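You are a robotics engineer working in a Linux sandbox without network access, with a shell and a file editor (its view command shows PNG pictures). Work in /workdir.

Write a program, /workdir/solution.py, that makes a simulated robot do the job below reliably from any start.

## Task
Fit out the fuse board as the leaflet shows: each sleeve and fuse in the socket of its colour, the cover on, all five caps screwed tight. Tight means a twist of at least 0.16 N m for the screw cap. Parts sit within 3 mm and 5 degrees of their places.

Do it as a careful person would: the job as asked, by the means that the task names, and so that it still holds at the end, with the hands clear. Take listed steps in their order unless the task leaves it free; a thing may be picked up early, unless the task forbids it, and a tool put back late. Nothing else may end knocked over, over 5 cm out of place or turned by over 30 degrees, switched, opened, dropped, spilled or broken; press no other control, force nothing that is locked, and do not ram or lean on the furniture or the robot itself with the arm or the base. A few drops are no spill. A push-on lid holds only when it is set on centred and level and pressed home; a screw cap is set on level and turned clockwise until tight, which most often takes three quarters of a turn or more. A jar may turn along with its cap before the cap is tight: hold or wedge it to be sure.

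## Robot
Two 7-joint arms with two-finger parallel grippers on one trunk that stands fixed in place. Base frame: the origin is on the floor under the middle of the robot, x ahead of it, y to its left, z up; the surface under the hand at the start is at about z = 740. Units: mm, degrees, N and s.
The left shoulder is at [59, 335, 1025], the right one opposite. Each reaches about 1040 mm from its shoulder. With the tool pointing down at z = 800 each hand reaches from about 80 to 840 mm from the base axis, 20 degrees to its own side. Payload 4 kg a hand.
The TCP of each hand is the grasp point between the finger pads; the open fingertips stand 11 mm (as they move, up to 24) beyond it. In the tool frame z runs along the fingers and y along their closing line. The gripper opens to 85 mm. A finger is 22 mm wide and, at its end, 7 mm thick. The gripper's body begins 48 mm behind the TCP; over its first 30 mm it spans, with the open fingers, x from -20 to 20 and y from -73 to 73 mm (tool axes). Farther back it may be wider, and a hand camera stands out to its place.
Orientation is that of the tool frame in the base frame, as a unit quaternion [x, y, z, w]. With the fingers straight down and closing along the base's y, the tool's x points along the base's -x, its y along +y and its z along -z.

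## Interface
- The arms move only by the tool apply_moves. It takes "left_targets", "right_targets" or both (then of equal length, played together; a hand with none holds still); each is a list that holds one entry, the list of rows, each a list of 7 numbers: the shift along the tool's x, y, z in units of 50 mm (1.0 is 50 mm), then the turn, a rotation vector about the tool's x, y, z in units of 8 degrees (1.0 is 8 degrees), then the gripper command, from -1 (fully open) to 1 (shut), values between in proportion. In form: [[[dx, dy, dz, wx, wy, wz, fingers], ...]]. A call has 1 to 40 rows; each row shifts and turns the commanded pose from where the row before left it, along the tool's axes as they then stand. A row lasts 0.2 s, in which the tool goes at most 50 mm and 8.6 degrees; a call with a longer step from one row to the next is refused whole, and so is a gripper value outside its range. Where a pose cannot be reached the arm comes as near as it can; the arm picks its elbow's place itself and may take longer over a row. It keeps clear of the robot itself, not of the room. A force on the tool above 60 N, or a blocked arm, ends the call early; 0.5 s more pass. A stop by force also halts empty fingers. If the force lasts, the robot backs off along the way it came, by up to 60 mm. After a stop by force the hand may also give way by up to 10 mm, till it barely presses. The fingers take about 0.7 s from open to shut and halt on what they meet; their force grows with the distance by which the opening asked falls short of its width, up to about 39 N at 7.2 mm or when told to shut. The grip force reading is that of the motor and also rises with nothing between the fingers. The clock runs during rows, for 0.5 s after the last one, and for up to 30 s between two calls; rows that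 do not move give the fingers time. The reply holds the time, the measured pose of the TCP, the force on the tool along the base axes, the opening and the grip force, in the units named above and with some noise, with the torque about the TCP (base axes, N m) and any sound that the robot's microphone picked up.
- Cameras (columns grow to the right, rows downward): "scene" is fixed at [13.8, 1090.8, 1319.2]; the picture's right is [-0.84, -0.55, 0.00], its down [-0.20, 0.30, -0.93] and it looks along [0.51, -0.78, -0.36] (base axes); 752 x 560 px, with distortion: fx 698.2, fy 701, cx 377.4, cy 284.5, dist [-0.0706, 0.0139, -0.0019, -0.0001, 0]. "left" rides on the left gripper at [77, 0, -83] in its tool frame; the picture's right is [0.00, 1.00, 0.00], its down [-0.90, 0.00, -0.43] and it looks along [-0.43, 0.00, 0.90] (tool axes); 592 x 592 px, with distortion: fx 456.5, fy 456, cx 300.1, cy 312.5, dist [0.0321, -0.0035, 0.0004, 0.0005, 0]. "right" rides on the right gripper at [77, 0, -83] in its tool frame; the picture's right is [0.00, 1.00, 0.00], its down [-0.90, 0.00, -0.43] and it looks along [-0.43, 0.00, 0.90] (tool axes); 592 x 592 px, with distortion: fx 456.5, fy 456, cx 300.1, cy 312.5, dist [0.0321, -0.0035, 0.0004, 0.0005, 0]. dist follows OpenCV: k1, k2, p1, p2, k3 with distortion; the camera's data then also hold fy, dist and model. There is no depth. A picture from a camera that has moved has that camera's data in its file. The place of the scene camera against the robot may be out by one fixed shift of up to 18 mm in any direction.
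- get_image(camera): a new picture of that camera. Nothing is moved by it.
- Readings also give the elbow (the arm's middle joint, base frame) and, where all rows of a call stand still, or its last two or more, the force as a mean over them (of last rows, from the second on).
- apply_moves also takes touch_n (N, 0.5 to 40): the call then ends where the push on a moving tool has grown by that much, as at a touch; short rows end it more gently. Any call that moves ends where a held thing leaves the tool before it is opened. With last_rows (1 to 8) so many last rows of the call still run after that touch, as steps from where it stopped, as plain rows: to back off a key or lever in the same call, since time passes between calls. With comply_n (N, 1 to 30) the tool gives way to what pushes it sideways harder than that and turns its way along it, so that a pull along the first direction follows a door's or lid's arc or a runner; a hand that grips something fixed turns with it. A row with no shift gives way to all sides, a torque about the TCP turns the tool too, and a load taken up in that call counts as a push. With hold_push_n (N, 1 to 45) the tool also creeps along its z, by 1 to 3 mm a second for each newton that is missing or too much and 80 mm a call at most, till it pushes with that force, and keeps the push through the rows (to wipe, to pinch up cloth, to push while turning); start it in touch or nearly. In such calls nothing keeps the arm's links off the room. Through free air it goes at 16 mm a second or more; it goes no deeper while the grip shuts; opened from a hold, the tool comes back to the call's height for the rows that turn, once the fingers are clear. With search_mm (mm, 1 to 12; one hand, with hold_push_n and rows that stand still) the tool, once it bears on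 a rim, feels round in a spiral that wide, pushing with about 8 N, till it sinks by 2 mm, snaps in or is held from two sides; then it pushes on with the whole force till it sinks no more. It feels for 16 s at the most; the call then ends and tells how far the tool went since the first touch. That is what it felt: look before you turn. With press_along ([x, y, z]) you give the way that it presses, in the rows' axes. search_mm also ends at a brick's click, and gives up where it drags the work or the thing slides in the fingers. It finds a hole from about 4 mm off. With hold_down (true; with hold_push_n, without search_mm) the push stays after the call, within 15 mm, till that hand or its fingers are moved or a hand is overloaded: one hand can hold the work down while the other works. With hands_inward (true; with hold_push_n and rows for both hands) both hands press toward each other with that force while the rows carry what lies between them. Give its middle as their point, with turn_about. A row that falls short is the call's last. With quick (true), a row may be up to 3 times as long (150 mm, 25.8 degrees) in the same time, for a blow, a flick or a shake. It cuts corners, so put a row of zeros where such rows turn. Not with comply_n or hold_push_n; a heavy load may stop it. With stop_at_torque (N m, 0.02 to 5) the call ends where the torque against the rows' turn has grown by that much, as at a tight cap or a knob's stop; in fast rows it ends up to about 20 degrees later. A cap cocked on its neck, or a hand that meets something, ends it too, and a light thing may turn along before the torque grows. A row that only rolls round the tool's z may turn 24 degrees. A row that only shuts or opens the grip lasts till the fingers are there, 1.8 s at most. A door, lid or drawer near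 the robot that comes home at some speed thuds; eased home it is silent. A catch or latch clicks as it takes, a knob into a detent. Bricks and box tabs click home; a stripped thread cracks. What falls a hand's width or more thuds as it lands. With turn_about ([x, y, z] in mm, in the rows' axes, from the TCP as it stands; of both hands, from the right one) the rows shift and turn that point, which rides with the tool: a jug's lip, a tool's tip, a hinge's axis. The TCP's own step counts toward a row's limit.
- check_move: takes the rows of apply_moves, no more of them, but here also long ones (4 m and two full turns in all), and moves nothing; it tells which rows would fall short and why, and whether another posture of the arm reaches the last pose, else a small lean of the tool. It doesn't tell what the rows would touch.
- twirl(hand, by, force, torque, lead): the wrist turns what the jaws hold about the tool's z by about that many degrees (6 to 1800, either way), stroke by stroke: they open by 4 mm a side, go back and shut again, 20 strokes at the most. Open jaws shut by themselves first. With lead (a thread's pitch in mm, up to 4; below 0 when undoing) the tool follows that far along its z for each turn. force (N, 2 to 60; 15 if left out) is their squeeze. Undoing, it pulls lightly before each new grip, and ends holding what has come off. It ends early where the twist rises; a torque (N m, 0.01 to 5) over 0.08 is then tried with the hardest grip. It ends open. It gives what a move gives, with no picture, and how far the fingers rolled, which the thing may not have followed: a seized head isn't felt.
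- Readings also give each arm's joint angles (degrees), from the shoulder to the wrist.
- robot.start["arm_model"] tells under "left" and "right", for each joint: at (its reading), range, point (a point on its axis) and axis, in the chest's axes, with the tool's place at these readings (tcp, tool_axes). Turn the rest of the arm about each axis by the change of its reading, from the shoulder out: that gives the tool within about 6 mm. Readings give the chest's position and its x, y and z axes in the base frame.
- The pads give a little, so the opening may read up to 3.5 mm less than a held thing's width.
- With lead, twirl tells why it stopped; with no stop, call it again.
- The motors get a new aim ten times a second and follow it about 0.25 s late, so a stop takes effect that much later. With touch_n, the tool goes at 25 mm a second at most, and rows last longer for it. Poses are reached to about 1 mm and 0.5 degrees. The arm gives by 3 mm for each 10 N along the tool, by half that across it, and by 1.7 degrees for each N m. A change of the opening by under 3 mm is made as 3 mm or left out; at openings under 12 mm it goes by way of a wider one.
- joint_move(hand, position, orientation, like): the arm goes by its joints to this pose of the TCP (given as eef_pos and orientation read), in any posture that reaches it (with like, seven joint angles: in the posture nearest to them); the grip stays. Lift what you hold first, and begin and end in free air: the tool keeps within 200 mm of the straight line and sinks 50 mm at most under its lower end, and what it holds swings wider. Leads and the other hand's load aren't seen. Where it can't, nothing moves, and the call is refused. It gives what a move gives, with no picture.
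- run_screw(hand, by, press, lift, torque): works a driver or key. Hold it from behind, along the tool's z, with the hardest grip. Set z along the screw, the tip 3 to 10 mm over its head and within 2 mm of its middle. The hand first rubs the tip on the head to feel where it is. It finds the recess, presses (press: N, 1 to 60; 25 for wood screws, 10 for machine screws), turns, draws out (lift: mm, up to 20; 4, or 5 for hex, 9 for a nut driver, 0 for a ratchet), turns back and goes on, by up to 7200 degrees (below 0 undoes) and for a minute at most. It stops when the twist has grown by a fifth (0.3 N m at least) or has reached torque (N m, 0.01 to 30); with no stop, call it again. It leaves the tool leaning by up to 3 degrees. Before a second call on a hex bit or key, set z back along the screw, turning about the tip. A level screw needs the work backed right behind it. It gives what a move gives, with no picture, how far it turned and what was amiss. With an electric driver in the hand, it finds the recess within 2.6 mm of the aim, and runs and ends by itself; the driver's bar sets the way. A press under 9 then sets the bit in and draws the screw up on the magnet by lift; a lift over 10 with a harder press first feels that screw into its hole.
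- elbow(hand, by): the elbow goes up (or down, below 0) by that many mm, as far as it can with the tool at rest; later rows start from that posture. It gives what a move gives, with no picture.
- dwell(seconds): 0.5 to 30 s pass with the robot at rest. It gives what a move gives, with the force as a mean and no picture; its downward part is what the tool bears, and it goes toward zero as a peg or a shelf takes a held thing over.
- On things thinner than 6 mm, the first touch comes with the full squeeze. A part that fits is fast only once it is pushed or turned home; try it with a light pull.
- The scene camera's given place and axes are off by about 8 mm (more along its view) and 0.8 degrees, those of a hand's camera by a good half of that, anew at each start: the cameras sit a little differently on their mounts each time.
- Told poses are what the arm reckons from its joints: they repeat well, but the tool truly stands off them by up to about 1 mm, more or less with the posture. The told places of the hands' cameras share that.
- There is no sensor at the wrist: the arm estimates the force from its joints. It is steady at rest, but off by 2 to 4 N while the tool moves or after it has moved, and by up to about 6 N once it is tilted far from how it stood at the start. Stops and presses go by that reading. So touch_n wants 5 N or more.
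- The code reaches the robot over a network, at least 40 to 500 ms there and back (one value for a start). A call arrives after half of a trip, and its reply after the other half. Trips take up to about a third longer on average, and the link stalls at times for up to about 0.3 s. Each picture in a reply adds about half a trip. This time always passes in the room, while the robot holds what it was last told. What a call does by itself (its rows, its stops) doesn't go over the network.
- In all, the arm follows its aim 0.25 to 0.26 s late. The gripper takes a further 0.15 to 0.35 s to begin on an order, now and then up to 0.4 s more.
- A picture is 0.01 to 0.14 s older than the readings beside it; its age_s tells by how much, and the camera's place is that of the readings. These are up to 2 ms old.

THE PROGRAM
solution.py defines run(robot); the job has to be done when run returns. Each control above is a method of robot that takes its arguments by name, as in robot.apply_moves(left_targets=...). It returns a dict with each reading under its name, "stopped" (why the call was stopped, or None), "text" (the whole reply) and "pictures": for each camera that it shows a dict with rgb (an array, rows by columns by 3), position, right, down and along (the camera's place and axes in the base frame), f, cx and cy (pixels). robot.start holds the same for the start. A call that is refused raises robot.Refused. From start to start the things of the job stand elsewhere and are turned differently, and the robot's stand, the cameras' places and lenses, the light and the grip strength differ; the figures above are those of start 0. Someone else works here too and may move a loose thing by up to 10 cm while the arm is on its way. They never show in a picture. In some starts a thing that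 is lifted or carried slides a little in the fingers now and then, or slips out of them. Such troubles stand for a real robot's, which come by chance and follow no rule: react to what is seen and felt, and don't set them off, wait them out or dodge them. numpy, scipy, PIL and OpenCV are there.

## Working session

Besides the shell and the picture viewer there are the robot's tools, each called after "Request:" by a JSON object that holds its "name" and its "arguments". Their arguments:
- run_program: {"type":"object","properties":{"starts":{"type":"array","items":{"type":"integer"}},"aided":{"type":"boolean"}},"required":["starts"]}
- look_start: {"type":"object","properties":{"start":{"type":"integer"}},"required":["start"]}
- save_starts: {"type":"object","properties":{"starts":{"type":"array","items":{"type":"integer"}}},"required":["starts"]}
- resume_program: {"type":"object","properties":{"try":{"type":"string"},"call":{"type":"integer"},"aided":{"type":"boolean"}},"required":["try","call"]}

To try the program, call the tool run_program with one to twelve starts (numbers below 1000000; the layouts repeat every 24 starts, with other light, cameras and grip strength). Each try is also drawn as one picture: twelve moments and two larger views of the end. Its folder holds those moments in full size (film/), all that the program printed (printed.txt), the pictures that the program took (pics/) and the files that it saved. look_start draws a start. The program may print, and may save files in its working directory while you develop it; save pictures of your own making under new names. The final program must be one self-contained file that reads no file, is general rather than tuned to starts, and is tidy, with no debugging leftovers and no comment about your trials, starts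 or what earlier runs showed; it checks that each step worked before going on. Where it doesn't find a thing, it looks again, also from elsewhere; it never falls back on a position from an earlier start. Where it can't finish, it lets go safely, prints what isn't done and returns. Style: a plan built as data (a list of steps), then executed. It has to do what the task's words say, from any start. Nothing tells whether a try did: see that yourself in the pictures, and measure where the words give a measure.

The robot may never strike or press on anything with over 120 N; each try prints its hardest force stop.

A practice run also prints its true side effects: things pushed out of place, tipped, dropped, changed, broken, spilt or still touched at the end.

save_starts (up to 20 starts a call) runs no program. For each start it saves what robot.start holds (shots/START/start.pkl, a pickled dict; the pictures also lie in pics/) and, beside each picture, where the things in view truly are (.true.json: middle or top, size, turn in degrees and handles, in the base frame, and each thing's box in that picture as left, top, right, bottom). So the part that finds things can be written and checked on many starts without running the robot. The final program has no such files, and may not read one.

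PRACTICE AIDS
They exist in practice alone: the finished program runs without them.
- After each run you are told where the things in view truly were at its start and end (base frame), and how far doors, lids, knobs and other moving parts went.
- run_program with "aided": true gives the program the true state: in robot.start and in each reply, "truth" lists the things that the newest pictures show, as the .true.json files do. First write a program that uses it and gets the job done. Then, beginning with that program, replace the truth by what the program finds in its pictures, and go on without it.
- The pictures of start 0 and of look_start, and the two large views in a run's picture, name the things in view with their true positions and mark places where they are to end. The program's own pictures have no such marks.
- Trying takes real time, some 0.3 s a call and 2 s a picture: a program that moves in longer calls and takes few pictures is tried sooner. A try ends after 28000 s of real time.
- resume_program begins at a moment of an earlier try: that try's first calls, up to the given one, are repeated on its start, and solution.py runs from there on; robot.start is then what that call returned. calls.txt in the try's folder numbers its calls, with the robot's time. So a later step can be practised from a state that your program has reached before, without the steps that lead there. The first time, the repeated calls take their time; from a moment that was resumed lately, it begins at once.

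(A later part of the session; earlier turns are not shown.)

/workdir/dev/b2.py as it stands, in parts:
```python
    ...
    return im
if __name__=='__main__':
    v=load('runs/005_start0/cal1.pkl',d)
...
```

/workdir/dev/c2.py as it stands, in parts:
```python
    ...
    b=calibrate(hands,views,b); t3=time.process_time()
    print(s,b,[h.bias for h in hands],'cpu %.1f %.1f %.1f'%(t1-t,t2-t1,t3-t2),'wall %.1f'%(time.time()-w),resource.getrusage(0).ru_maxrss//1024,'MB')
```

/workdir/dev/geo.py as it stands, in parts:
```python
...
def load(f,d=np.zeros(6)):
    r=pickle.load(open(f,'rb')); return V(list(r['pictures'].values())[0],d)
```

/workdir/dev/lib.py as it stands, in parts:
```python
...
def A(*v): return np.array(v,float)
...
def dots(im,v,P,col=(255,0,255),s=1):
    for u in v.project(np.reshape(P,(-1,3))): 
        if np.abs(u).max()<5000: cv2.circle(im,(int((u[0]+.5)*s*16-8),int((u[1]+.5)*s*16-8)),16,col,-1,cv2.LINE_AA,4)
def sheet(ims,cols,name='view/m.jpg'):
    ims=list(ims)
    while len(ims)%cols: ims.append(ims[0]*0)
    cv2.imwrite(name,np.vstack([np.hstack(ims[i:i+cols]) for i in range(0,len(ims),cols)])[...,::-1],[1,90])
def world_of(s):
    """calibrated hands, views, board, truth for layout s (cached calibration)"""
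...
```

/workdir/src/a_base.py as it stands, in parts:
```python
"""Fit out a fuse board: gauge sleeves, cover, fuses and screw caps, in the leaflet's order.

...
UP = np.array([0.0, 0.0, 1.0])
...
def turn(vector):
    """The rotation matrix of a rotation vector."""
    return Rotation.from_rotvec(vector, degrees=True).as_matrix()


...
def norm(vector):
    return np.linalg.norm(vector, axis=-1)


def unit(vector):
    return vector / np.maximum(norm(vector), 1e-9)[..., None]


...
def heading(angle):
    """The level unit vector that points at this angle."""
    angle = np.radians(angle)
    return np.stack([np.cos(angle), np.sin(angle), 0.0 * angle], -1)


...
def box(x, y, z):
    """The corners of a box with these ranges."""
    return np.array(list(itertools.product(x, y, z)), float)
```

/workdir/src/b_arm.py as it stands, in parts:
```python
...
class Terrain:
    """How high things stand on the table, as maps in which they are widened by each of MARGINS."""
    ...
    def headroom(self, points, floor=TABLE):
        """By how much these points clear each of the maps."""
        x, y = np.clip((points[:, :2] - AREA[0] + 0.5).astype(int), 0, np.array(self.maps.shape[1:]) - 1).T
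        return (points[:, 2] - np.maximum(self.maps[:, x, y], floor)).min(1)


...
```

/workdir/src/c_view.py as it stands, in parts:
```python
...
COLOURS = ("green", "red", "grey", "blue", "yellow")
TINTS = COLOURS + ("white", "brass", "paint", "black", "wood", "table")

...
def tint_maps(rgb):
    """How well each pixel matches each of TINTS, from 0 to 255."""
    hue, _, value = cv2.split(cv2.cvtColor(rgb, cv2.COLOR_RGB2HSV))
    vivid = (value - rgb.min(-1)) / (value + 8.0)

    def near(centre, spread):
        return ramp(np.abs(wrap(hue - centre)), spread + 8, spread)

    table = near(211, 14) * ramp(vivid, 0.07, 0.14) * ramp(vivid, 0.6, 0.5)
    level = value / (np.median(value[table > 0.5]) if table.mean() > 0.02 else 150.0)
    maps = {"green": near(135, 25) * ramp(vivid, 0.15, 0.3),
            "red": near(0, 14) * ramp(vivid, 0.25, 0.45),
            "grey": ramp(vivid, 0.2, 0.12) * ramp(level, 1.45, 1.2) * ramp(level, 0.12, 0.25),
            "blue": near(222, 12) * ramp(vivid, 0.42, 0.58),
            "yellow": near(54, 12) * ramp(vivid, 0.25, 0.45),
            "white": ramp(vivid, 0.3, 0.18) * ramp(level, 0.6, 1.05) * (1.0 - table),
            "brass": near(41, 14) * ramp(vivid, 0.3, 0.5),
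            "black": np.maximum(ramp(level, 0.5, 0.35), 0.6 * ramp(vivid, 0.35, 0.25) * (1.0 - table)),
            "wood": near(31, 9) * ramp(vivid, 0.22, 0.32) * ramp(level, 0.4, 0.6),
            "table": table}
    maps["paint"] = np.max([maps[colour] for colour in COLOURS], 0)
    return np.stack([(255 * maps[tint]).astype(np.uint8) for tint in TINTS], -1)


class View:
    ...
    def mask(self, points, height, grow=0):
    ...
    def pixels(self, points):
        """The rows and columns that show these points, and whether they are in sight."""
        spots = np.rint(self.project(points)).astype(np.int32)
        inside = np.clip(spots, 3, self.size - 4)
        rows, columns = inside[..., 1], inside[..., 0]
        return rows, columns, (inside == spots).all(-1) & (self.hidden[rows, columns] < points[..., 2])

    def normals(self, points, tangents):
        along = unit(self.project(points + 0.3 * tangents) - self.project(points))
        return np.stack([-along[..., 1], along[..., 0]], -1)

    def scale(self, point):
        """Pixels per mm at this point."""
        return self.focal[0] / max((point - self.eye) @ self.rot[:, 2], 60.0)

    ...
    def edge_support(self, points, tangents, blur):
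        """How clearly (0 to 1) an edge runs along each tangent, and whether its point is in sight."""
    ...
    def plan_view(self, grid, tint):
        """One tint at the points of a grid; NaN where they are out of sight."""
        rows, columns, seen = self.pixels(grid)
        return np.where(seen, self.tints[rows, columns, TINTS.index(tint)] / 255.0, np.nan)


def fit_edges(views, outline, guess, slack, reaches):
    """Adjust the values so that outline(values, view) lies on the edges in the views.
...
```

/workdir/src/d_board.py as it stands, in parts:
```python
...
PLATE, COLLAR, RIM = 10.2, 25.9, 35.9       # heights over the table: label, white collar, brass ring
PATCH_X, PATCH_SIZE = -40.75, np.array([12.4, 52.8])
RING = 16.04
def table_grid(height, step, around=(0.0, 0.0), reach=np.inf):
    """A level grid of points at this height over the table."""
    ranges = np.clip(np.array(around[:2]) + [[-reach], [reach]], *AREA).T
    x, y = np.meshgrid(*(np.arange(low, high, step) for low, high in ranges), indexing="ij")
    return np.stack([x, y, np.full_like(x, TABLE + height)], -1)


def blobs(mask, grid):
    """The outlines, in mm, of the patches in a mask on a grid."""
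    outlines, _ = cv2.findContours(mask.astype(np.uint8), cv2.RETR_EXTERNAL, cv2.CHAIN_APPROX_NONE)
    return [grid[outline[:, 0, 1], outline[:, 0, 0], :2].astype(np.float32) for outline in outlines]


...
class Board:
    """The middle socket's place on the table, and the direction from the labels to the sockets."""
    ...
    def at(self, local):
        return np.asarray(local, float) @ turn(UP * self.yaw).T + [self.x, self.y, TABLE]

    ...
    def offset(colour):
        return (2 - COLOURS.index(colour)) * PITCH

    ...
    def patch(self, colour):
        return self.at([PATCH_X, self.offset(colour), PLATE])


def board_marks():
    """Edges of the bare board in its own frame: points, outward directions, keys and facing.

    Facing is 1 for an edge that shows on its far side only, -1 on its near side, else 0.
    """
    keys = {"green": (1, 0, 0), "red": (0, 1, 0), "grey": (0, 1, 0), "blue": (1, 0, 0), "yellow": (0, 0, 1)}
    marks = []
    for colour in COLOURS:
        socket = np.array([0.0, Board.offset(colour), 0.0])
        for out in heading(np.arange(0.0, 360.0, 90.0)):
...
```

View /workdir/view/m.jpg

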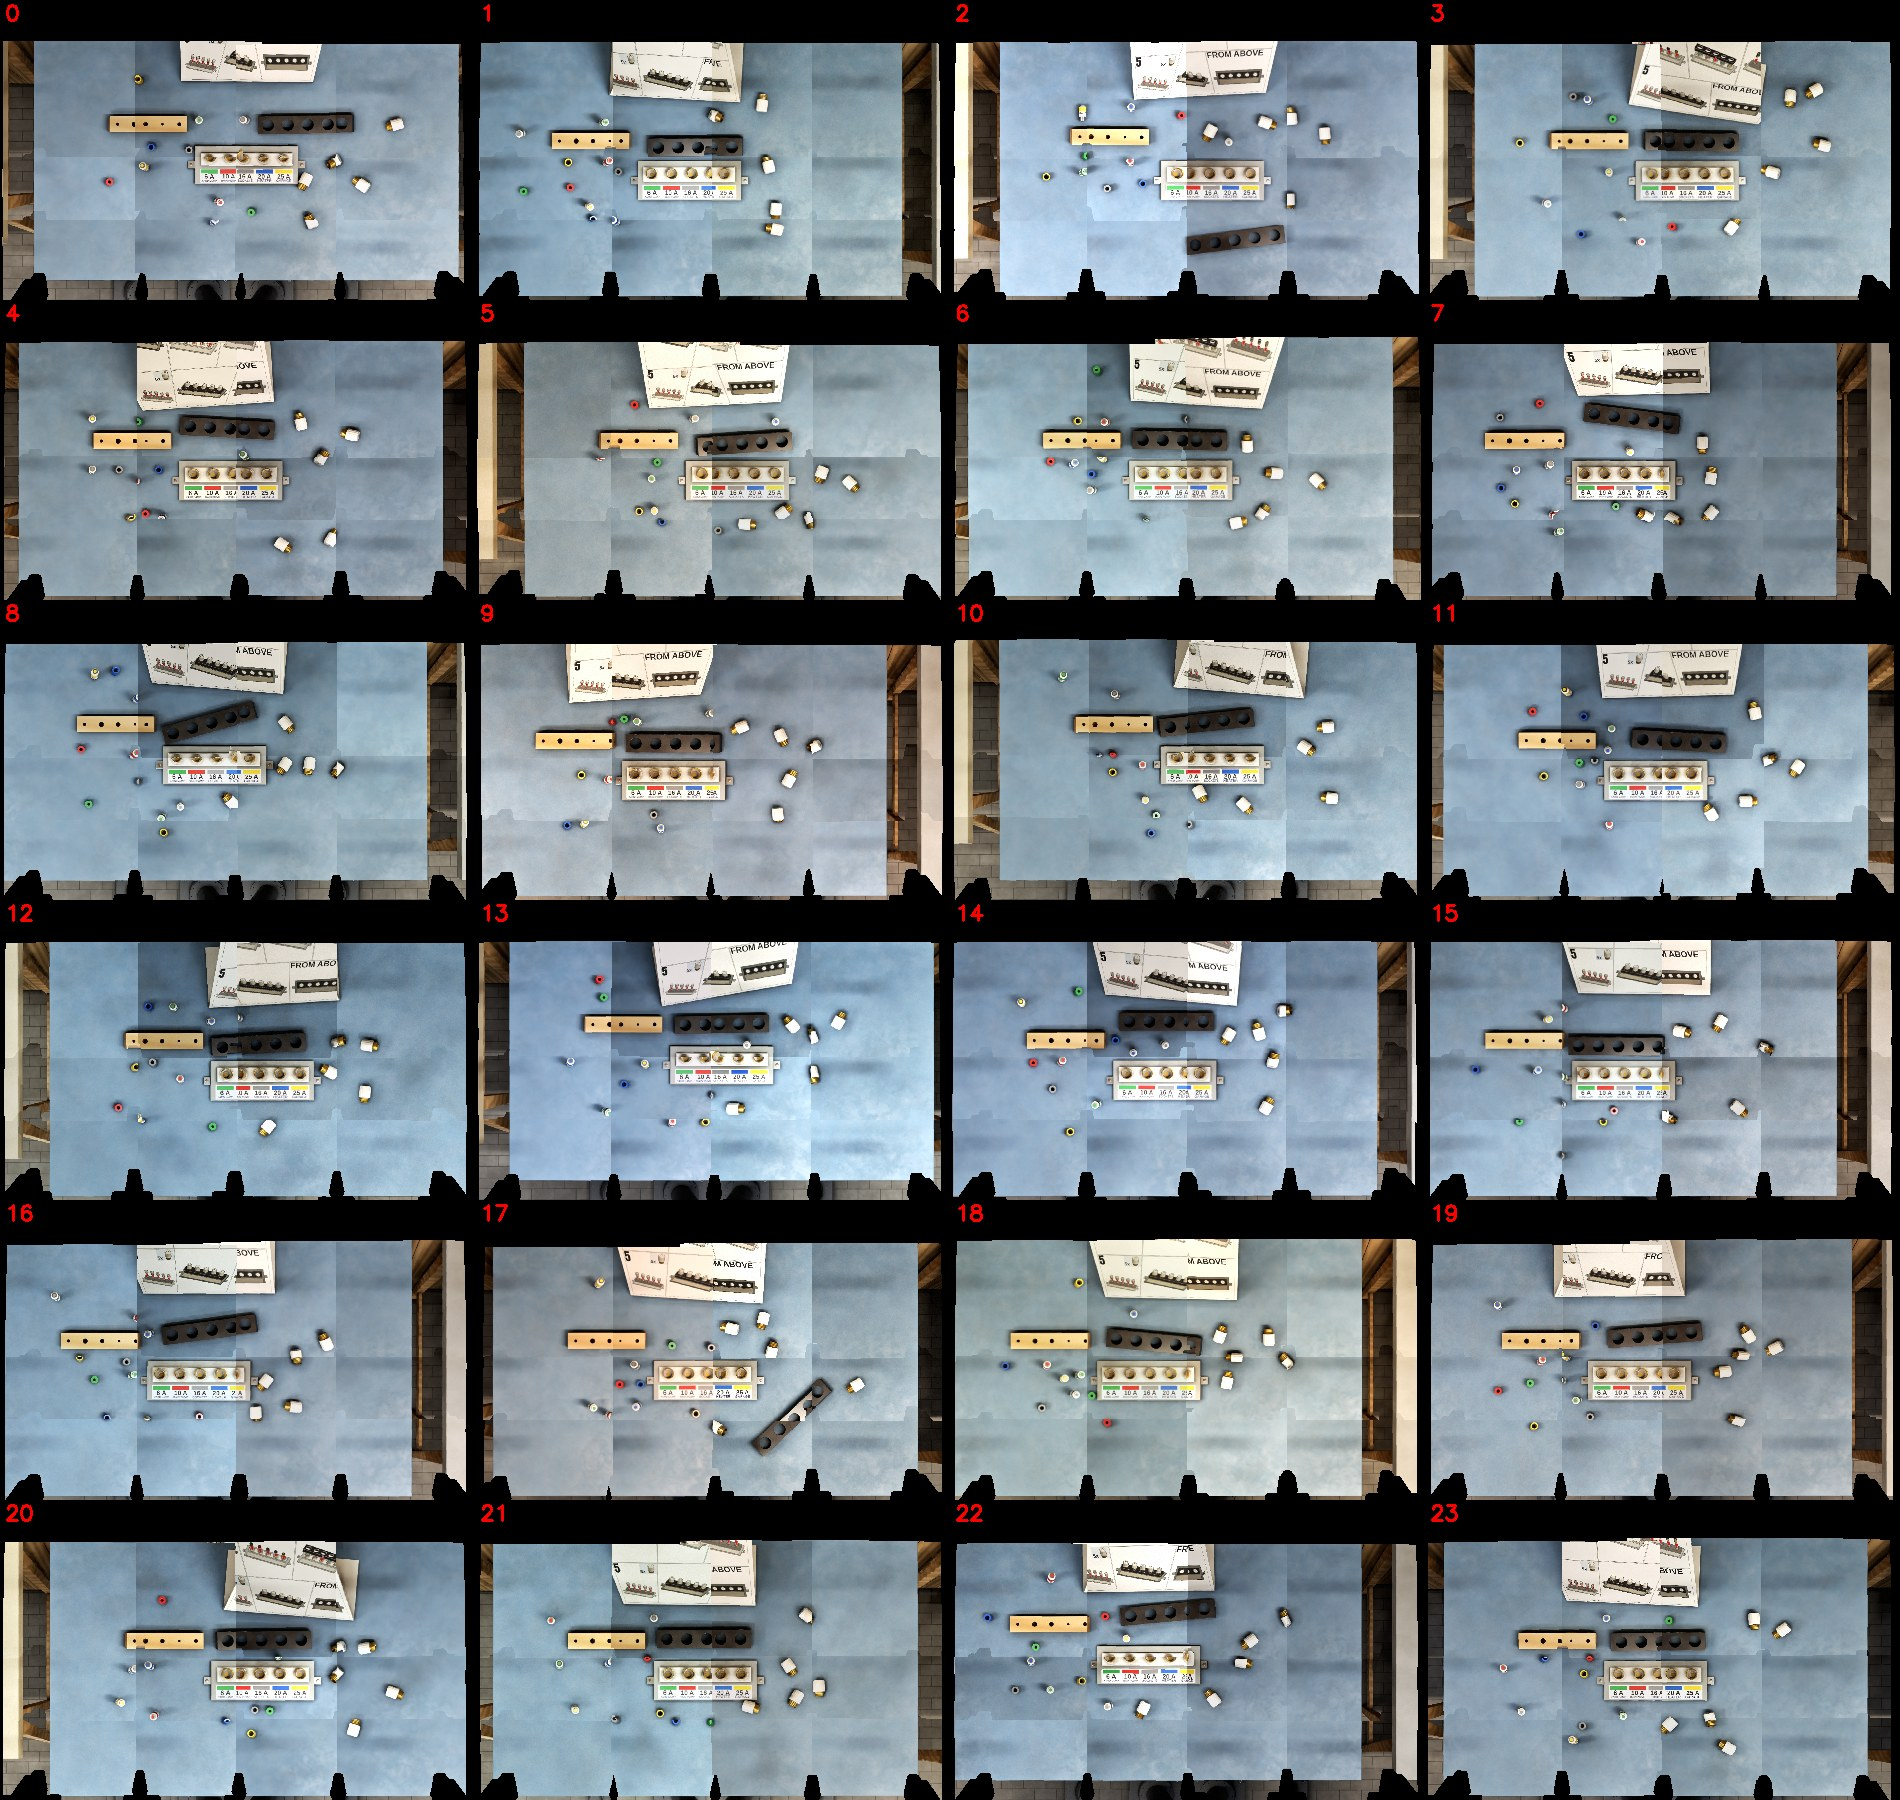

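```bash
cd /workdir && ls runs/008_start0/*.pkl runs/009_start0/*.pkl runs/010_start0/*.pkl | xargs -n1 basename | tr '\n' ' '; cat > dev/s3.py <<'E'
exec(open('/workdir/dev/lib.py').read())
ims=[]
for f in sys.argv[1:]:
    r=pickle.load(open('runs/'+f+'.pkl','rb')); ims.append(r['pictures'][r['hand']]['rgb'])
sheet(ims,3)
E
python dev/s3.py 008_start0/pre 008_start0/hover 008_start0/seated 009_start0/cov_hover 009_start0/fuse_hover 010_start0/cap_hover
```

```text
hover.pkl in.pkl pre.pkl pressed.pkl rel.pkl seated.pkl shut.pkl cap_hover.pkl cap_look.pkl cap_on.pkl cap_pre.pkl cap_rel.pkl cap_shut.pkl cov_done.pkl cov_hover.pkl cov_in.pkl cov_pre.pkl cov_shut.pkl fuse_done.pkl fuse_hover.pkl fuse_in.pkl fuse_pre.pkl fuse_shut.pkl cap_hover.pkl cap_look.pkl cap_on.pkl cap_pre.pkl cap_rel.pkl cap_shut.pkl fuse_done.pkl fuse_push.pkl tw0.pkl tw1.pkl tw2.pkl 
```

View /workdir/view/m.jpg

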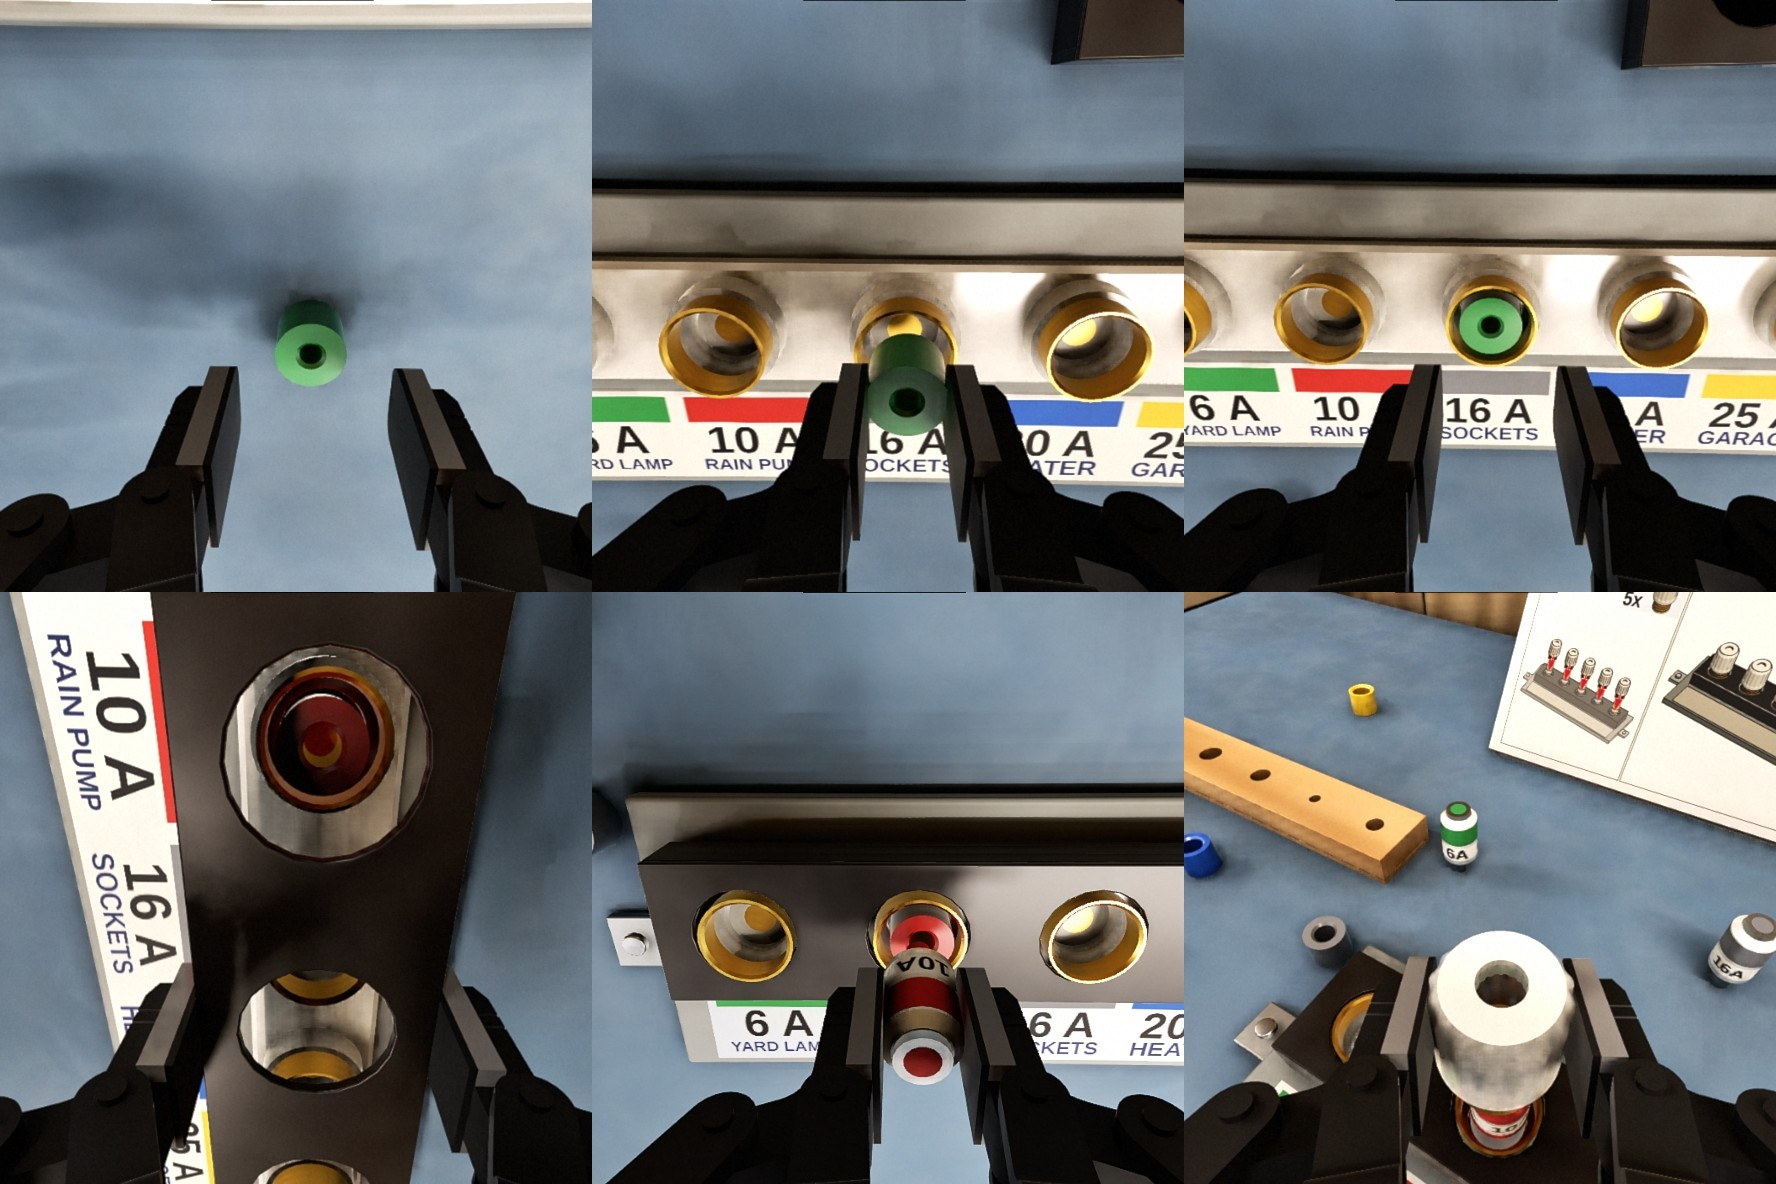

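```bash
cd /workdir && cat > src/e_shapes.py <<'E'
# ---------------------------------------------------------------------- how things look

ELEVATIONS = np.arange(-90.0, 91.0, 5.0)


def circle(radius, count, z=0.0):
    return radius * heading((np.arange(count) + 0.5) * 360.0 / count) + UP * z


class Shape:
    """A kind of thing: points on its edges, points of a known tint, and the solids it fills.

    They are given in its own frame, which has z along the thing's axis and x upward. A shape's
    pose is a position and an axis; the poses in which it can rest are (height, axes) pairs.
    """

    def __init__(self, edges, paints, solids, rests, grain):
        self.points, self.tangents = (np.array(column, float) for column in zip(*edges))
        self.spots = np.array([spot for spot, _ in paints], float)
        self.tints = np.array([TINTS.index(tint) for _, tint in paints])
        self.groups = self.tints[:, None] == np.unique(self.tints)
        self.solids, self.rests = solids, rests
        self.grain = grain      # the step in which it is sought
        self.reach = norm(self.points).max()

    def frame(self, axis, front=UP):
        front = front + [1e-4, 0.0, 0.0]
        front = unit(front - axis * (front * axis).sum(-1, keepdims=True))
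        return np.stack([front, np.cross(axis, front), axis], -2)

    def bodies(self, pos, axis):
        return [pos + solid @ self.frame(axis) for solid in self.solids]

    def edges(self, pos, axis, eye):
        """Points on the edges, their tangents, and how much of each shows from the eye."""
        frame = self.frame(axis)
        points = pos[..., None, :] + self.points @ frame
        return points, self.tangents @ frame, np.full(points.shape[:-1], 1.0 / len(self.points))

    def paints(self, pos, axis, eye):
        """The tinted points, and how much of each shows from the eye."""
        spots = pos[..., None, :] + self.spots @ self.frame(axis)
        return spots, np.full(spots.shape[:-1], 1.0 / len(self.spots))


class Round(Shape):
    """A turned part, with its middle as origin; its frame's x turns toward whoever looks at it.

    The profile runs from foot to top and the rings show as edges; both hold (height, radius).
    Bands are (height, radius, tint, upward part of the surface's normal).
    """

    def __init__(self, profile, rings, bands, grain):
        heights, radii = np.array(profile, float).T
        self.length, self.radius = heights[-1], radii.max()
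        half = self.length / 2
        self.outline = heights - half, radii
        edges = [(point, unit(np.cross(UP, point))) for z, r in rings for point in circle(r, 16, z - half)]
        ringed = len(edges)
        for (z0, r0), (z1, r1) in zip(profile, profile[1:]):
            count = int((z1 - z0) // 4)
            for share, side in itertools.product((np.arange(count) + 0.5) / max(count, 1), (-1, 1)):
                run = np.array([0.0, side * (r1 - r0), z1 - z0])
                edges.append(([0.0, side * r0, z0 - half] + share * run, unit(run)))
        paints = [(spot, tint) for z, r, tint, _ in bands for spot in circle(r, 8, z - half)]
        normals = np.vstack([circle(np.sqrt(1.0 - up ** 2), 8, up) for *_, up in bands])
        solid = np.vstack([circle(r, 16, z - half) for z, r in profile])
        rests = [(half, UP[None]), (self.radius, heading(np.arange(0.0, 360.0, 20.0))), (half, -UP[None])]
        super().__init__(edges, paints, [solid], rests, grain)
        self.flanks = np.abs(self.points[:, 1]) * (np.arange(len(edges)) >= ringed)
        self.edge_shares = self.shares(self.points, lambda rays: norm(np.cross(rays, self.tangents)))
        self.paint_shares = self.shares(self.spots, lambda rays: np.maximum((rays * normals).sum(1) - 0.2, 0.0))

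    def shares(self, points, weigh):
        """For each of ELEVATIONS, each point's share in what an eye there sees."""
        table = []
        for level, up, _ in heading(ELEVATIONS):
            rays = unit(200.0 * np.array([level, 0.0, up]) - points)
            sight = points[:, None] + np.arange(1.0, 60.0)[:, None] * rays[:, None]
            inside = norm(sight[..., :2]) < np.interp(sight[..., 2], *self.outline, left=0, right=0) - 0.4
            weights = weigh(rays) * ~inside.any(1)
            table.append(weights / max(weights.sum(), 1e-6))
        return np.array(table)

    def seen_from(self, pos, axis, eye):
        elevation = np.degrees(np.arcsin(np.clip((unit(eye - pos) * axis).sum(-1), -1.0, 1.0)))
        return self.frame(axis, eye - pos), np.rint((elevation + 90.0) / 5.0).astype(int)

    def edges(self, pos, axis, eye):
        frame, level = self.seen_from(pos, axis, eye)
        near = np.minimum(self.flanks / (norm(np.cross(eye - pos, axis))[..., None] + 1.0), 0.5)
        bulge = (1.0 / np.sqrt(1.0 - near ** 2) - 1.0) * self.points[:, 1]
        points = pos[..., None, :] + self.points @ frame + bulge[..., None] * frame[..., None, 1, :]
        return points, self.tangents @ frame, self.edge_shares[level]

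    def paints(self, pos, axis, eye):
        frame, level = self.seen_from(pos, axis, eye)
        return pos[..., None, :] + self.spots @ frame, self.paint_shares[level]


class Bar(Shape):
    """A level bar with its middle as origin, and holes in its top: (place along it, radius)."""

    def __init__(self, length, width, height, tint, holes=()):
        self.length, self.radius, self.top = length, width / 2, height / 2
        lengthwise, crosswise = np.linspace(-0.47, 0.47, 16) * length, np.linspace(-0.35, 0.35, 5) * width
        edges = [(point, UP) for point in box([self.top], [-width / 2, width / 2], lengthwise)]
        edges += [(point, [0, 1, 0]) for point in box([self.top], crosswise, [-length / 2, length / 2])]
        for place, radius in holes:
            edges += [([self.top, y, place + z], unit(np.array([0, -z, y]))) for y, z, _ in circle(radius, 16)]
        paints = [(spot, tint) for spot in box([self.top], [-0.38 * width, 0.38 * width], lengthwise)]
        solid = box([-self.top, self.top], [-width / 2, width / 2], [-length / 2, length / 2])
        super().__init__(edges, paints, [solid], [(self.top, heading(np.arange(0.0, 180.0, 4.0)))], 6.0)


def leaflet():
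    """A card that stands like a tent and faces the robot; the origin is the middle of its front foot."""
    half, face, slope = 212.0, np.array([0.866, 0.5, 0.0]), 0.577
    edges = [(UP * along, UP) for along in np.linspace(-200, 200, 20)]
    edges += [(face * up + UP * side, face) for up in range(10, 120, 20) for side in (-half, half)]
    paints = [(face * up + UP * along, "white") for up in (12, 40) for along in np.linspace(-200, 200, 9)]
    paints += [([0, -15, along], "table") for along in np.linspace(-200, 200, 9)]
    solids = [box([back / slope, min((back + 15) / slope, 270)], [back, 310 - back], [-half, half])
              for back in range(0, 151, 15)]
    return Shape(edges, paints, solids, [(0.0, heading(np.arange(50.0, 131.0, 4.0)))], 10.0)


def tip_radius(colour):
    return 3.0 + COLOURS.index(colour)


def sleeve(colour):
    mouth = tip_radius(colour) + 1.8
    brim = (mouth + 10.75) / 2
    return Round([(0, 10.75), (19, 10.75)], [(0, 10.75), (0, mouth - 1.2), (19, 10.75), (19, mouth)],
                 [(19, brim, colour, 1), (0, brim, colour, -1), (6, 10.75, colour, 0), (14, 10.75, colour, 0)], 3.0)


def fuse(colour):
    tip = tip_radius(colour)
    return Round([(0, tip), (15, tip), (15.1, 8.5), (17, 10.5), (44, 10.5), (47.5, 7.5), (50, 7)],
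                 [(0, tip), (17, 10.5), (33, 10.5), (44, 10.5), (50, 7), (50, 4.5)],
                 [(50, 2.0, colour, 1), (36.5, 10.5, colour, 0), (40.5, 10.5, colour, 0),
                  (45.7, 9.0, "white", 0.65), (19, 10.5, "white", 0), (31, 10.5, "white", 0)], 3.0)


CAP = Round([(0, 13.3), (16, 13.3), (16.1, 15.5), (18, 17), (45, 17), (50, 13.7)],
            [(0, 13.3), (17, 16.5), (50, 13.7), (50, 5.5)],
            [(4, 13.3, "brass", 0), (11, 13.3, "brass", 0), (22, 17, "white", 0), (32, 17, "white", 0),
             (42, 17, "white", 0), (50, 10, "white", 1)], 5.0)
COVER = Bar(302.0, 54.0, 24.0, "black", [(Board.offset(colour), 17.7) for colour in COLOURS])
RACK = Bar(249.0, 48.0, 22.0, "wood")


def tint_match(shape, pos, axis, views):
    """How well (0 to 1) the views show the shape's tints at each of these poses."""
    sums, counts = np.zeros((2, len(pos), shape.groups.shape[1]))
    for view in views:
        near = np.flatnonzero(view.covers(pos, shape.reach))
        spots, shares = shape.paints(pos[near], axis[near], view.eye)
        rows, columns, seen = view.pixels(spots)
        sums[near] += (shares * seen * view.tints[rows, columns, shape.tints] / 255.0) @ shape.groups
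        counts[near] += (shares * seen) @ shape.groups
    return np.prod((sums + 0.01) / (counts + 0.04), 1) ** (1.0 / shape.groups.shape[1])


def edge_match(shape, pos, axis, views, blur=0.0):
    """How well (0 to 1) the views show the shape's edges at each pose, and how much of it they see."""
    sums, counts = np.zeros((2, len(pos)))
    for view in views:
        near = np.flatnonzero(view.covers(pos, shape.reach))
        if len(near):
            points, tangents, shares = shape.edges(pos[near], axis[near], view.eye)
            support, seen = view.edge_support(points, tangents, max(blur, 0.6) * view.scale(pos[near[0]]))
            sums[near] += (shares * seen * support).sum(1)
            counts[near] += (shares * seen).sum(1)
    return sums / (counts + 0.15), counts


def climb(shape, pos, axis, views, score):
    """The best pose near these ones, by ever finer steps over the table, and its score."""
    spins = (-1.0, 0.0, 1.0) if abs(axis[0, 2]) < 0.5 else (0.0,)
    moves = box((-1, 0, 1), (-1, 0, 1), spins)
    for step, kept in zip(shape.grain / np.array([2.0, 4.0, 8.0]), (12, 4, 2)):
        best = np.argsort(-score(pos, axis, step))[:kept]
        turns = turn(UP * np.degrees(1.4 * moves[:, 2:] * step / shape.reach))
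        pos = (pos[best, None] + moves * [step, step, 0.0]).reshape(-1, 3)
        axis = np.einsum("mij,nj->nmi", turns, axis[best]).reshape(-1, 3)
    scores = score(pos, axis, 0.0)
    return scores.max(), pos[scores.argmax()], axis[scores.argmax()]


def search(shape, cells, views):
    """The best match of a shape that rests on one of these points: score, position and axis."""
    def score(pos, axis, blur):
        return tint_match(shape, pos, axis, views) * edge_match(shape, pos, axis, views, blur)[0]

    found = [(0.0, None, None)]
    for height, axes in shape.rests:
        places = cells + UP * height
        tints = np.array([tint_match(shape, places, np.broadcast_to(axis, places.shape), views) for axis in axes])
        which, where = np.unravel_index(np.argsort(-tints, None)[:600], tints.shape)
        if tints.max(initial=0.0) > 0.3:
            found.append(climb(shape, places[where], axes[which], views, score))
    return max(found, key=lambda match: match[0])


def fit_pose(shape, pos, axis, views, shifts, turns, reach):
    """Lay a shape on the edges in the views by moving it along shifts and about turns.

    The length of each shift and turn tells how far off the pose may be that way.
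    """
    shifts, turns = np.reshape(shifts, (-1, 3)), np.reshape(turns, (-1, 3))

    def pose(values):
        return pos + values[:len(shifts)] @ shifts, turn(values[len(shifts):] @ turns) @ axis

    def outline(values, view):
        points, tangents, shares = shape.edges(*pose(values), view.eye)
        return points, tangents, shares > 0.3 * shares.max(), None

    views = [view for view in views if view.covers(pos, shape.reach)]
    count = len(shifts) + len(turns)
    return pose(fit_edges(views, outline, np.zeros(count), np.ones(count), (reach, 2.5, 1.5)))


E
python - <<'E'
p='/workdir/src/c_view.py'; t=open(p).read()
t=t.replace('''    def normals(self, points, tangents):''','''    def covers(self, points, radius):
        """Whether balls around these points reach into the picture."""
        local = (points - self.eye) @ self.rot
        return np.abs(local[..., :2]).max(-1) < 0.68 * local[..., 2] + radius

    def normals(self, points, tangents):''')
t=t.replace('''TINTS = COLOURS + ("white", "brass", "paint", "black", "wood", "table")''','''TINTS = COLOURS + ("white", "brass", "black", "wood", "table")''')
t=t.replace('''    maps["paint"] = np.max([maps[colour] for colour in COLOURS], 0)\n''','')
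open(p,'w').write(t)
p='/workdir/src/d_board.py'; t=open(p).read()
t=t.replace('''        return self.at([PATCH_X, self.offset(colour), PLATE])
''','''        return self.at([PATCH_X, self.offset(colour), PLATE])

    def solids(self):
        """The lugs, the plate, the plinth and the sockets."""
        parts = [box((-31, -6), (-186, 186), (0, 5)), box((-80, 43), (-165, 165), (0, PLATE)),
                 box((-23, 23), (-147, 147), (PLATE, 16.5))]
        for colour in COLOURS:
            middle = [0.0, self.offset(colour), 0.0]
            parts += [middle + np.vstack([circle(radius, 16, low), circle(radius, 16, high)])
                      for radius, low, high in ((19.0, 16.5, COLLAR), (RING, COLLAR, RIM))]
        return [self.at(part) for part in parts]
''')
open(p,'w').write(t)
p='/workdir/src/e_shapes.py'; t=open(p).read()
c='''def circle(radius, count, z=0.0):
    return radius * heading((np.arange(count) + 0.5) * 360.0 / count) + UP * z


'''
t=t.replace(c,''); open(p,'w').write(t)
p='/workdir/src/a_base.py'; t=open(p).read(); open(p,'w').write(t+c)
E
cat > src/f_world.py <<'E'
# ------------------------------------------------------------------ what is on the table

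@dataclass(eq=False)
class Thing:
    """One thing; its position is None while it is not known where it is."""
    name: str
    shape: Shape
    pos: np.ndarray = None
    axis: np.ndarray = None
    fitted: bool = False

    def bodies(self):
        return [] if self.pos is None else self.shape.bodies(self.pos, self.axis)


class World:
    """The board and the things around it, kept up to date from pictures."""
    FOUND, STILL_THERE = 0.25, 0.35         # the least scores for a find and for seeing a thing again

    def __init__(self, board):
        self.board = board
        plain_last = sorted(COLOURS, key=lambda colour: colour == "grey")
        self.leaflet, self.rack = Thing("leaflet", leaflet()), Thing("rack", RACK)
        self.cover = Thing("cover", COVER)
        self.caps = [Thing("cap", CAP) for _ in COLOURS]
        self.fuses = {colour: Thing(f"{colour} fuse", fuse(colour)) for colour in plain_last}
        self.sleeves = {colour: Thing(f"{colour} sleeve", sleeve(colour)) for colour in plain_last}
        self.things = [self.leaflet, self.rack, self.cover, *self.caps, *self.fuses.values(), *self.sleeves.values()]

    def solids(self, things):
        return self.board.solids() + [body for thing in things for body in thing.bodies()]

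    def terrain(self, but=None):
        return Terrain(self.solids(thing for thing in self.things if thing is not but))

    def hide(self, views, solids):
        for view, solid in itertools.product(views, solids):
            if view.covers(solid.mean(0), norm(solid - solid.mean(0)).max()):
                view.mask(solid, solid[:, 2].max() + 2.0)

    def busy_cells(self, views, step):
        """Points on the table, or on what is fixed to it, at which the views show more than the bare table."""
        grid = table_grid(15.0, step)
        busy = np.zeros(grid.shape[:2], bool)
        for view in views:
            near = view.covers(grid, 0.0)
            busy[near] |= view.plan_view(grid[near], "table") < 0.3
        cells = grid[ndimage.binary_dilation(busy, iterations=2 + int(step > 5))]
        ground = Terrain(self.solids(thing for thing in self.things if thing.fitted or thing is self.rack))
        cells[:, 2] -= [ground.headroom(cell[None])[0] for cell in cells]
        return cells
E
cat > dev/d1.py <<'E'
exec(open('/workdir/dev/lib.py').read())
NAMES={'green':'six','red':'ten','grey':'sixteen','blue':'twenty','yellow':'twenty-five'}
def truth_of(name,tr):
    if name=='cap': n='screw cap'
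    elif name=='cover': n='fuse cover'
    elif name.endswith('fuse'): n=NAMES[name.split()[0]]+' amp fuse'
    elif name.endswith('sleeve'): n=name.split()[0]+' gauge sleeve'
    else: return []
    return [A(*t['centre']) for t in tr if t['name']==n]
def draw(v,things):
    im=cv2.resize(v.raw,None,fx=1,fy=1).copy()
    for t in things:
        if t.pos is not None:
            P,_,sh=t.shape.edges(t.pos,t.axis,v.eye); dots(im,v,P[sh>0.3*sh.max()])
    return im
if __name__=='__main__':
  for s in map(int,sys.argv[1:]):
    hands,views,b,tr=world_of(s); views=views[:12]; W=World(b); W.hide(views,b.solids()); t0=time.process_time()
    for t in W.things:
        t1=time.process_time()
        cells=W.busy_cells(views,t.shape.grain); t2=time.process_time()
        sc,p,a=search(t.shape,cells,views); t3=time.process_time()
        if p is None: print(t.name,'none'); continue
        p2,a2=fit_pose(t.shape,p,a,views,np.diag([3,3,1.]),[UP*5],3)
        t.pos,t.axis=p2,a2
        e=edge_match(t.shape,p2[None],a2[None],views); ti=tint_match(t.shape,p2[None],a2[None],views)
        W.hide(views,t.bodies())
        T=truth_of(t.name,tr); d=min((p2-x for x in T),key=norm) if T else None
        print(s,'%-14s'%t.name,'%.2f e%.2f n%.1f t%.2f'%(sc,e[0][0],e[1][0],ti[0]),p2,a2,d,len(cells),'%.1f %.1f %.1f'%(t2-t1,t3-t2,time.process_time()-t3))
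    sheet([draw(views[i],W.things) for i in (1,2,3,8,9,4)],3)
E
python dev/d1.py 1
```

```text
1 leaflet        0.77 e0.80 n1.7 t0.96 [842.87 120.58 738.01] [0.05 1.   0.  ] None 5376 0.1 4.2 0.1
1 rack           0.88 e0.92 n3.0 t0.96 [709.59 385.36 750.32] [-0.  1.  0.] None 9355 0.1 6.3 0.0
1 cover          0.19 e0.20 n1.6 t0.97 [ 571.24 -634.88  751.37] [1. 0. 0.] [-118.76 -684.88   -0.63] 9172 0.1 5.6 0.0
1 cap            0.77 e0.80 n4.0 t0.93 [785.45 -13.21 756.86] [0.3  0.95 0.  ] [ 0.45  0.79 -0.14] 9937 0.2 7.0 0.1
1 cap            0.70 e0.76 n2.4 t0.86 [ 628.66 -179.27  756.18] [-0.97 -0.25  0.  ] [ 0.66  0.73 -0.82] 9844 0.2 7.0 0.1
1 cap            0.69 e0.79 n2.0 t0.85 [ 485.83 -202.38  758.26] [ 1.   -0.07  0.  ] [0.83 0.62 1.26] 9751 0.2 6.9 0.4
1 cap            0.69 e0.76 n2.1 t0.87 [ 421.83 -197.69  756.55] [-0.2  -0.98  0.  ] [ 0.83  0.31 -0.45] 9622 0.2 6.7 0.3
1 cap            0.67 e0.73 n1.5 t0.83 [ 824.14 -161.05  756.67] [-0.99  0.12  0.  ] [ 0.14  0.95 -0.33] 9510 0.2 5.5 0.0
1 green fuse     0.71 e0.75 n4.0 t0.95 [765.71 356.06 764.63] [0. 0. 1.] [-0.29  1.06 -0.37] 22372 0.4 8.7 0.0
1 red fuse       0.68 e0.73 n2.0 t0.90 [634.77 344.23 764.76] [0. 0. 1.] [-0.23  0.23 -0.24] 22192 0.4 8.7 0.1
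1 blue fuse      0.63 e0.69 n2.1 t0.88 [443.88 299.59 764.33] [0. 0. 1.] [-0.12  0.59 -0.67] 22065 0.4 9.3 0.0
1 yellow fuse    0.68 e0.74 n3.1 t0.91 [502.59 399.09 764.35] [0. 0. 1.] [-0.41  0.09 -0.65] 21876 0.4 9.6 0.1
1 grey fuse      0.67 e0.70 n2.0 t0.96 [732.78 602.26 763.81] [0. 0. 1.] [-0.22  1.26 -1.19] 21731 0.4 8.7 0.2
1 green sleeve   0.80 e0.82 n2.0 t0.99 [546.26 597.32 749.18] [ 0.  0. -1.] [-0.74  0.32  0.18] 21596 0.4 5.1 0.0
1 red sleeve     0.88 e0.89 n3.0 t0.99 [557.78 454.41 748.94] [ 0.  0. -1.] [-1.22  0.41 -0.06] 21532 0.4 4.9 0.0
1 blue sleeve    0.51 e0.81 n3.8 t0.62 [460.12 384.9  749.02] [ 0.  0. -1.] [0.12 0.9  0.02] 21502 0.4 6.4 0.1
1 yellow sleeve  0.82 e0.87 n2.0 t0.94 [635.36 460.41 748.51] [ 0.  0. -1.] [-0.64  0.41 -0.49] 21352 0.4 5.2 0.0
1 grey sleeve    0.53 e0.52 n0.7 t0.98 [629.56 -18.09 751.13] [-1.    0.01  0.  ] [  22.56 -311.09    2.13] 21342 0.4 5.9 0.2
```

```bash
cd /workdir && python - <<'E'
p='/workdir/src/e_shapes.py'; t=open(p).read()
t=t.replace("def __init__(self, profile, rings, bands, grain):\n        heights","def __init__(self, profile, rings, bands, rests, grain):\n        heights")
t=t.replace('''        rests = [(half, UP[None]), (self.radius, heading(np.arange(0.0, 360.0, 20.0))), (half, -UP[None])]
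        super().__init__(edges, paints, [solid], rests, grain)
''','''        ways = {"upright": (half, UP[None]), "inverted": (half, -UP[None]),
                "lying": (self.radius, heading(np.arange(0.0, 360.0, 20.0)))}
        super().__init__(edges, paints, [solid], [ways[rest] for rest in rests], grain)
''')
t=t.replace('''[(0, 10.75), (0, mouth - 1.2), (19, 10.75), (19, mouth)],
                 [(19, brim, colour, 1), (0, brim, colour, -1), (6, 10.75, colour, 0), (14, 10.75, colour, 0)], 3.0)''','''[(0, 10.75), (0, mouth - 1.2), (19, 10.75), (19, mouth), (18.9, mouth - 1.2)],
                 [(19, brim, colour, 1), (0, brim, colour, -1), (6, 10.75, colour, 0), (14, 10.75, colour, 0)],
                 ("upright", "lying"), 3.0)''')
t=t.replace('''(31, 10.5, "white", 0)], 3.0)''','''(31, 10.5, "white", 0)],
                 ("upright", "lying", "inverted"), 3.0)''')
t=t.replace('''(50, 10, "white", 1)], 5.0)''','''(50, 10, "white", 1)],
            ("lying", "upright", "inverted"), 5.0)''')
t=t.replace('''            found.append(climb(shape, places[where], axes[which], views, score))
''','''            found.append(climb(shape, places[where], axes[which], views, score))
        if found[-1][0] > SURE:
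            break
''')
t=t.replace("ELEVATIONS = np.arange(-90.0, 91.0, 5.0)\n","ELEVATIONS = np.arange(-90.0, 91.0, 5.0)\nSURE = 0.5          # a match that needs no rival to be tried\n")
open(p,'w').write(t)
p='/workdir/src/f_world.py'; t=open(p).read()
t=t.replace("def __init__(self, board):\n        self.board = board\n",'''def __init__(self, board, views):
        self.board = board
        grid = table_grid(0.0, 6.0)
        bare = np.any([view.plan_view(grid, "table") > 0.5 for view in views], 0)
        self.top = cv2.convexHull(max(blobs(ndimage.binary_opening(bare, iterations=3), grid), key=cv2.contourArea))
''')
t=t.replace('''        ground = Terrain''','''        cells = cells[[cv2.pointPolygonTest(self.top, cell[:2], True) > 12.0 for cell in cells]]
        ground = Terrain''')
open(p,'w').write(t)
p='/workdir/dev/d1.py'; t=open(p).read()
t=t.replace("W=World(b)","W=World(b,views)")
open(p,'w').write(t)
E
python dev/d1.py 1
```

```text
1 leaflet        0.77 e0.80 n1.7 t0.96 [842.87 120.58 738.01] [0.05 1.   0.  ] None 3543 0.1 4.1 0.1
1 rack           0.88 e0.92 n3.0 t0.96 [709.59 385.36 750.32] [-0.  1.  0.] None 5350 0.1 5.4 0.0
1 cover          0.67 e0.80 n2.9 t0.85 [690.29  50.93 751.33] [-0.  1.  0.] [ 0.29  0.93 -0.67] 5167 0.1 6.1 0.0
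1 cap            0.77 e0.80 n4.0 t0.93 [785.45 -13.21 756.86] [0.3  0.95 0.  ] [ 0.45  0.79 -0.14] 4799 0.1 3.2 0.1
1 cap            0.70 e0.76 n2.4 t0.86 [ 628.66 -179.27  756.18] [-0.97 -0.25  0.  ] [ 0.66  0.73 -0.82] 4706 0.1 3.2 0.1
1 cap            0.69 e0.79 n2.0 t0.85 [ 485.83 -202.38  758.26] [ 1.   -0.07  0.  ] [0.83 0.62 1.26] 4613 0.1 2.8 0.1
1 cap            0.69 e0.76 n2.1 t0.87 [ 421.83 -197.69  756.55] [-0.2  -0.98  0.  ] [ 0.83  0.31 -0.45] 4484 0.1 2.6 0.1
1 cap            0.67 e0.73 n1.5 t0.83 [ 824.14 -161.05  756.67] [-0.99  0.12  0.  ] [ 0.14  0.95 -0.33] 4372 0.1 1.9 0.0
1 green fuse     0.71 e0.75 n4.0 t0.95 [765.71 356.06 764.63] [0. 0. 1.] [-0.29  1.06 -0.37] 8865 0.2 1.4 0.0
1 red fuse       0.68 e0.73 n2.0 t0.90 [634.77 344.23 764.76] [0. 0. 1.] [-0.23  0.23 -0.24] 8685 0.2 1.4 0.1
1 blue fuse      0.63 e0.69 n2.1 t0.88 [443.88 299.59 764.33] [0. 0. 1.] [-0.12  0.59 -0.67] 8558 0.2 1.5 0.0
1 yellow fuse    0.68 e0.74 n3.1 t0.91 [502.59 399.09 764.35] [0. 0. 1.] [-0.41  0.09 -0.65] 8369 0.2 1.6 0.1
1 grey fuse      0.67 e0.70 n2.0 t0.96 [732.78 602.26 763.81] [0. 0. 1.] [-0.22  1.26 -1.19] 8224 0.2 1.5 0.0
1 green sleeve   0.79 e0.81 n2.0 t0.99 [546.29 597.35 749.16] [0. 0. 1.] [-0.71  0.35  0.16] 8089 0.2 1.2 0.0
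1 red sleeve     0.87 e0.88 n3.0 t0.99 [557.8  454.42 748.93] [0. 0. 1.] [-1.2   0.42 -0.07] 8025 0.2 0.7 0.0
1 blue sleeve    0.51 e0.82 n3.8 t0.62 [460.11 384.91 749.1 ] [0. 0. 1.] [0.11 0.91 0.1 ] 7995 0.2 0.9 0.1
1 yellow sleeve  0.80 e0.86 n2.0 t0.94 [635.35 460.41 748.46] [0. 0. 1.] [-0.65  0.41 -0.54] 7845 0.2 0.9 0.0
1 grey sleeve    0.74 e0.80 n3.6 t0.91 [606.34 293.7  748.79] [0. 0. 1.] [-0.66  0.7  -0.21] 7835 0.2 1.1 0.1
```

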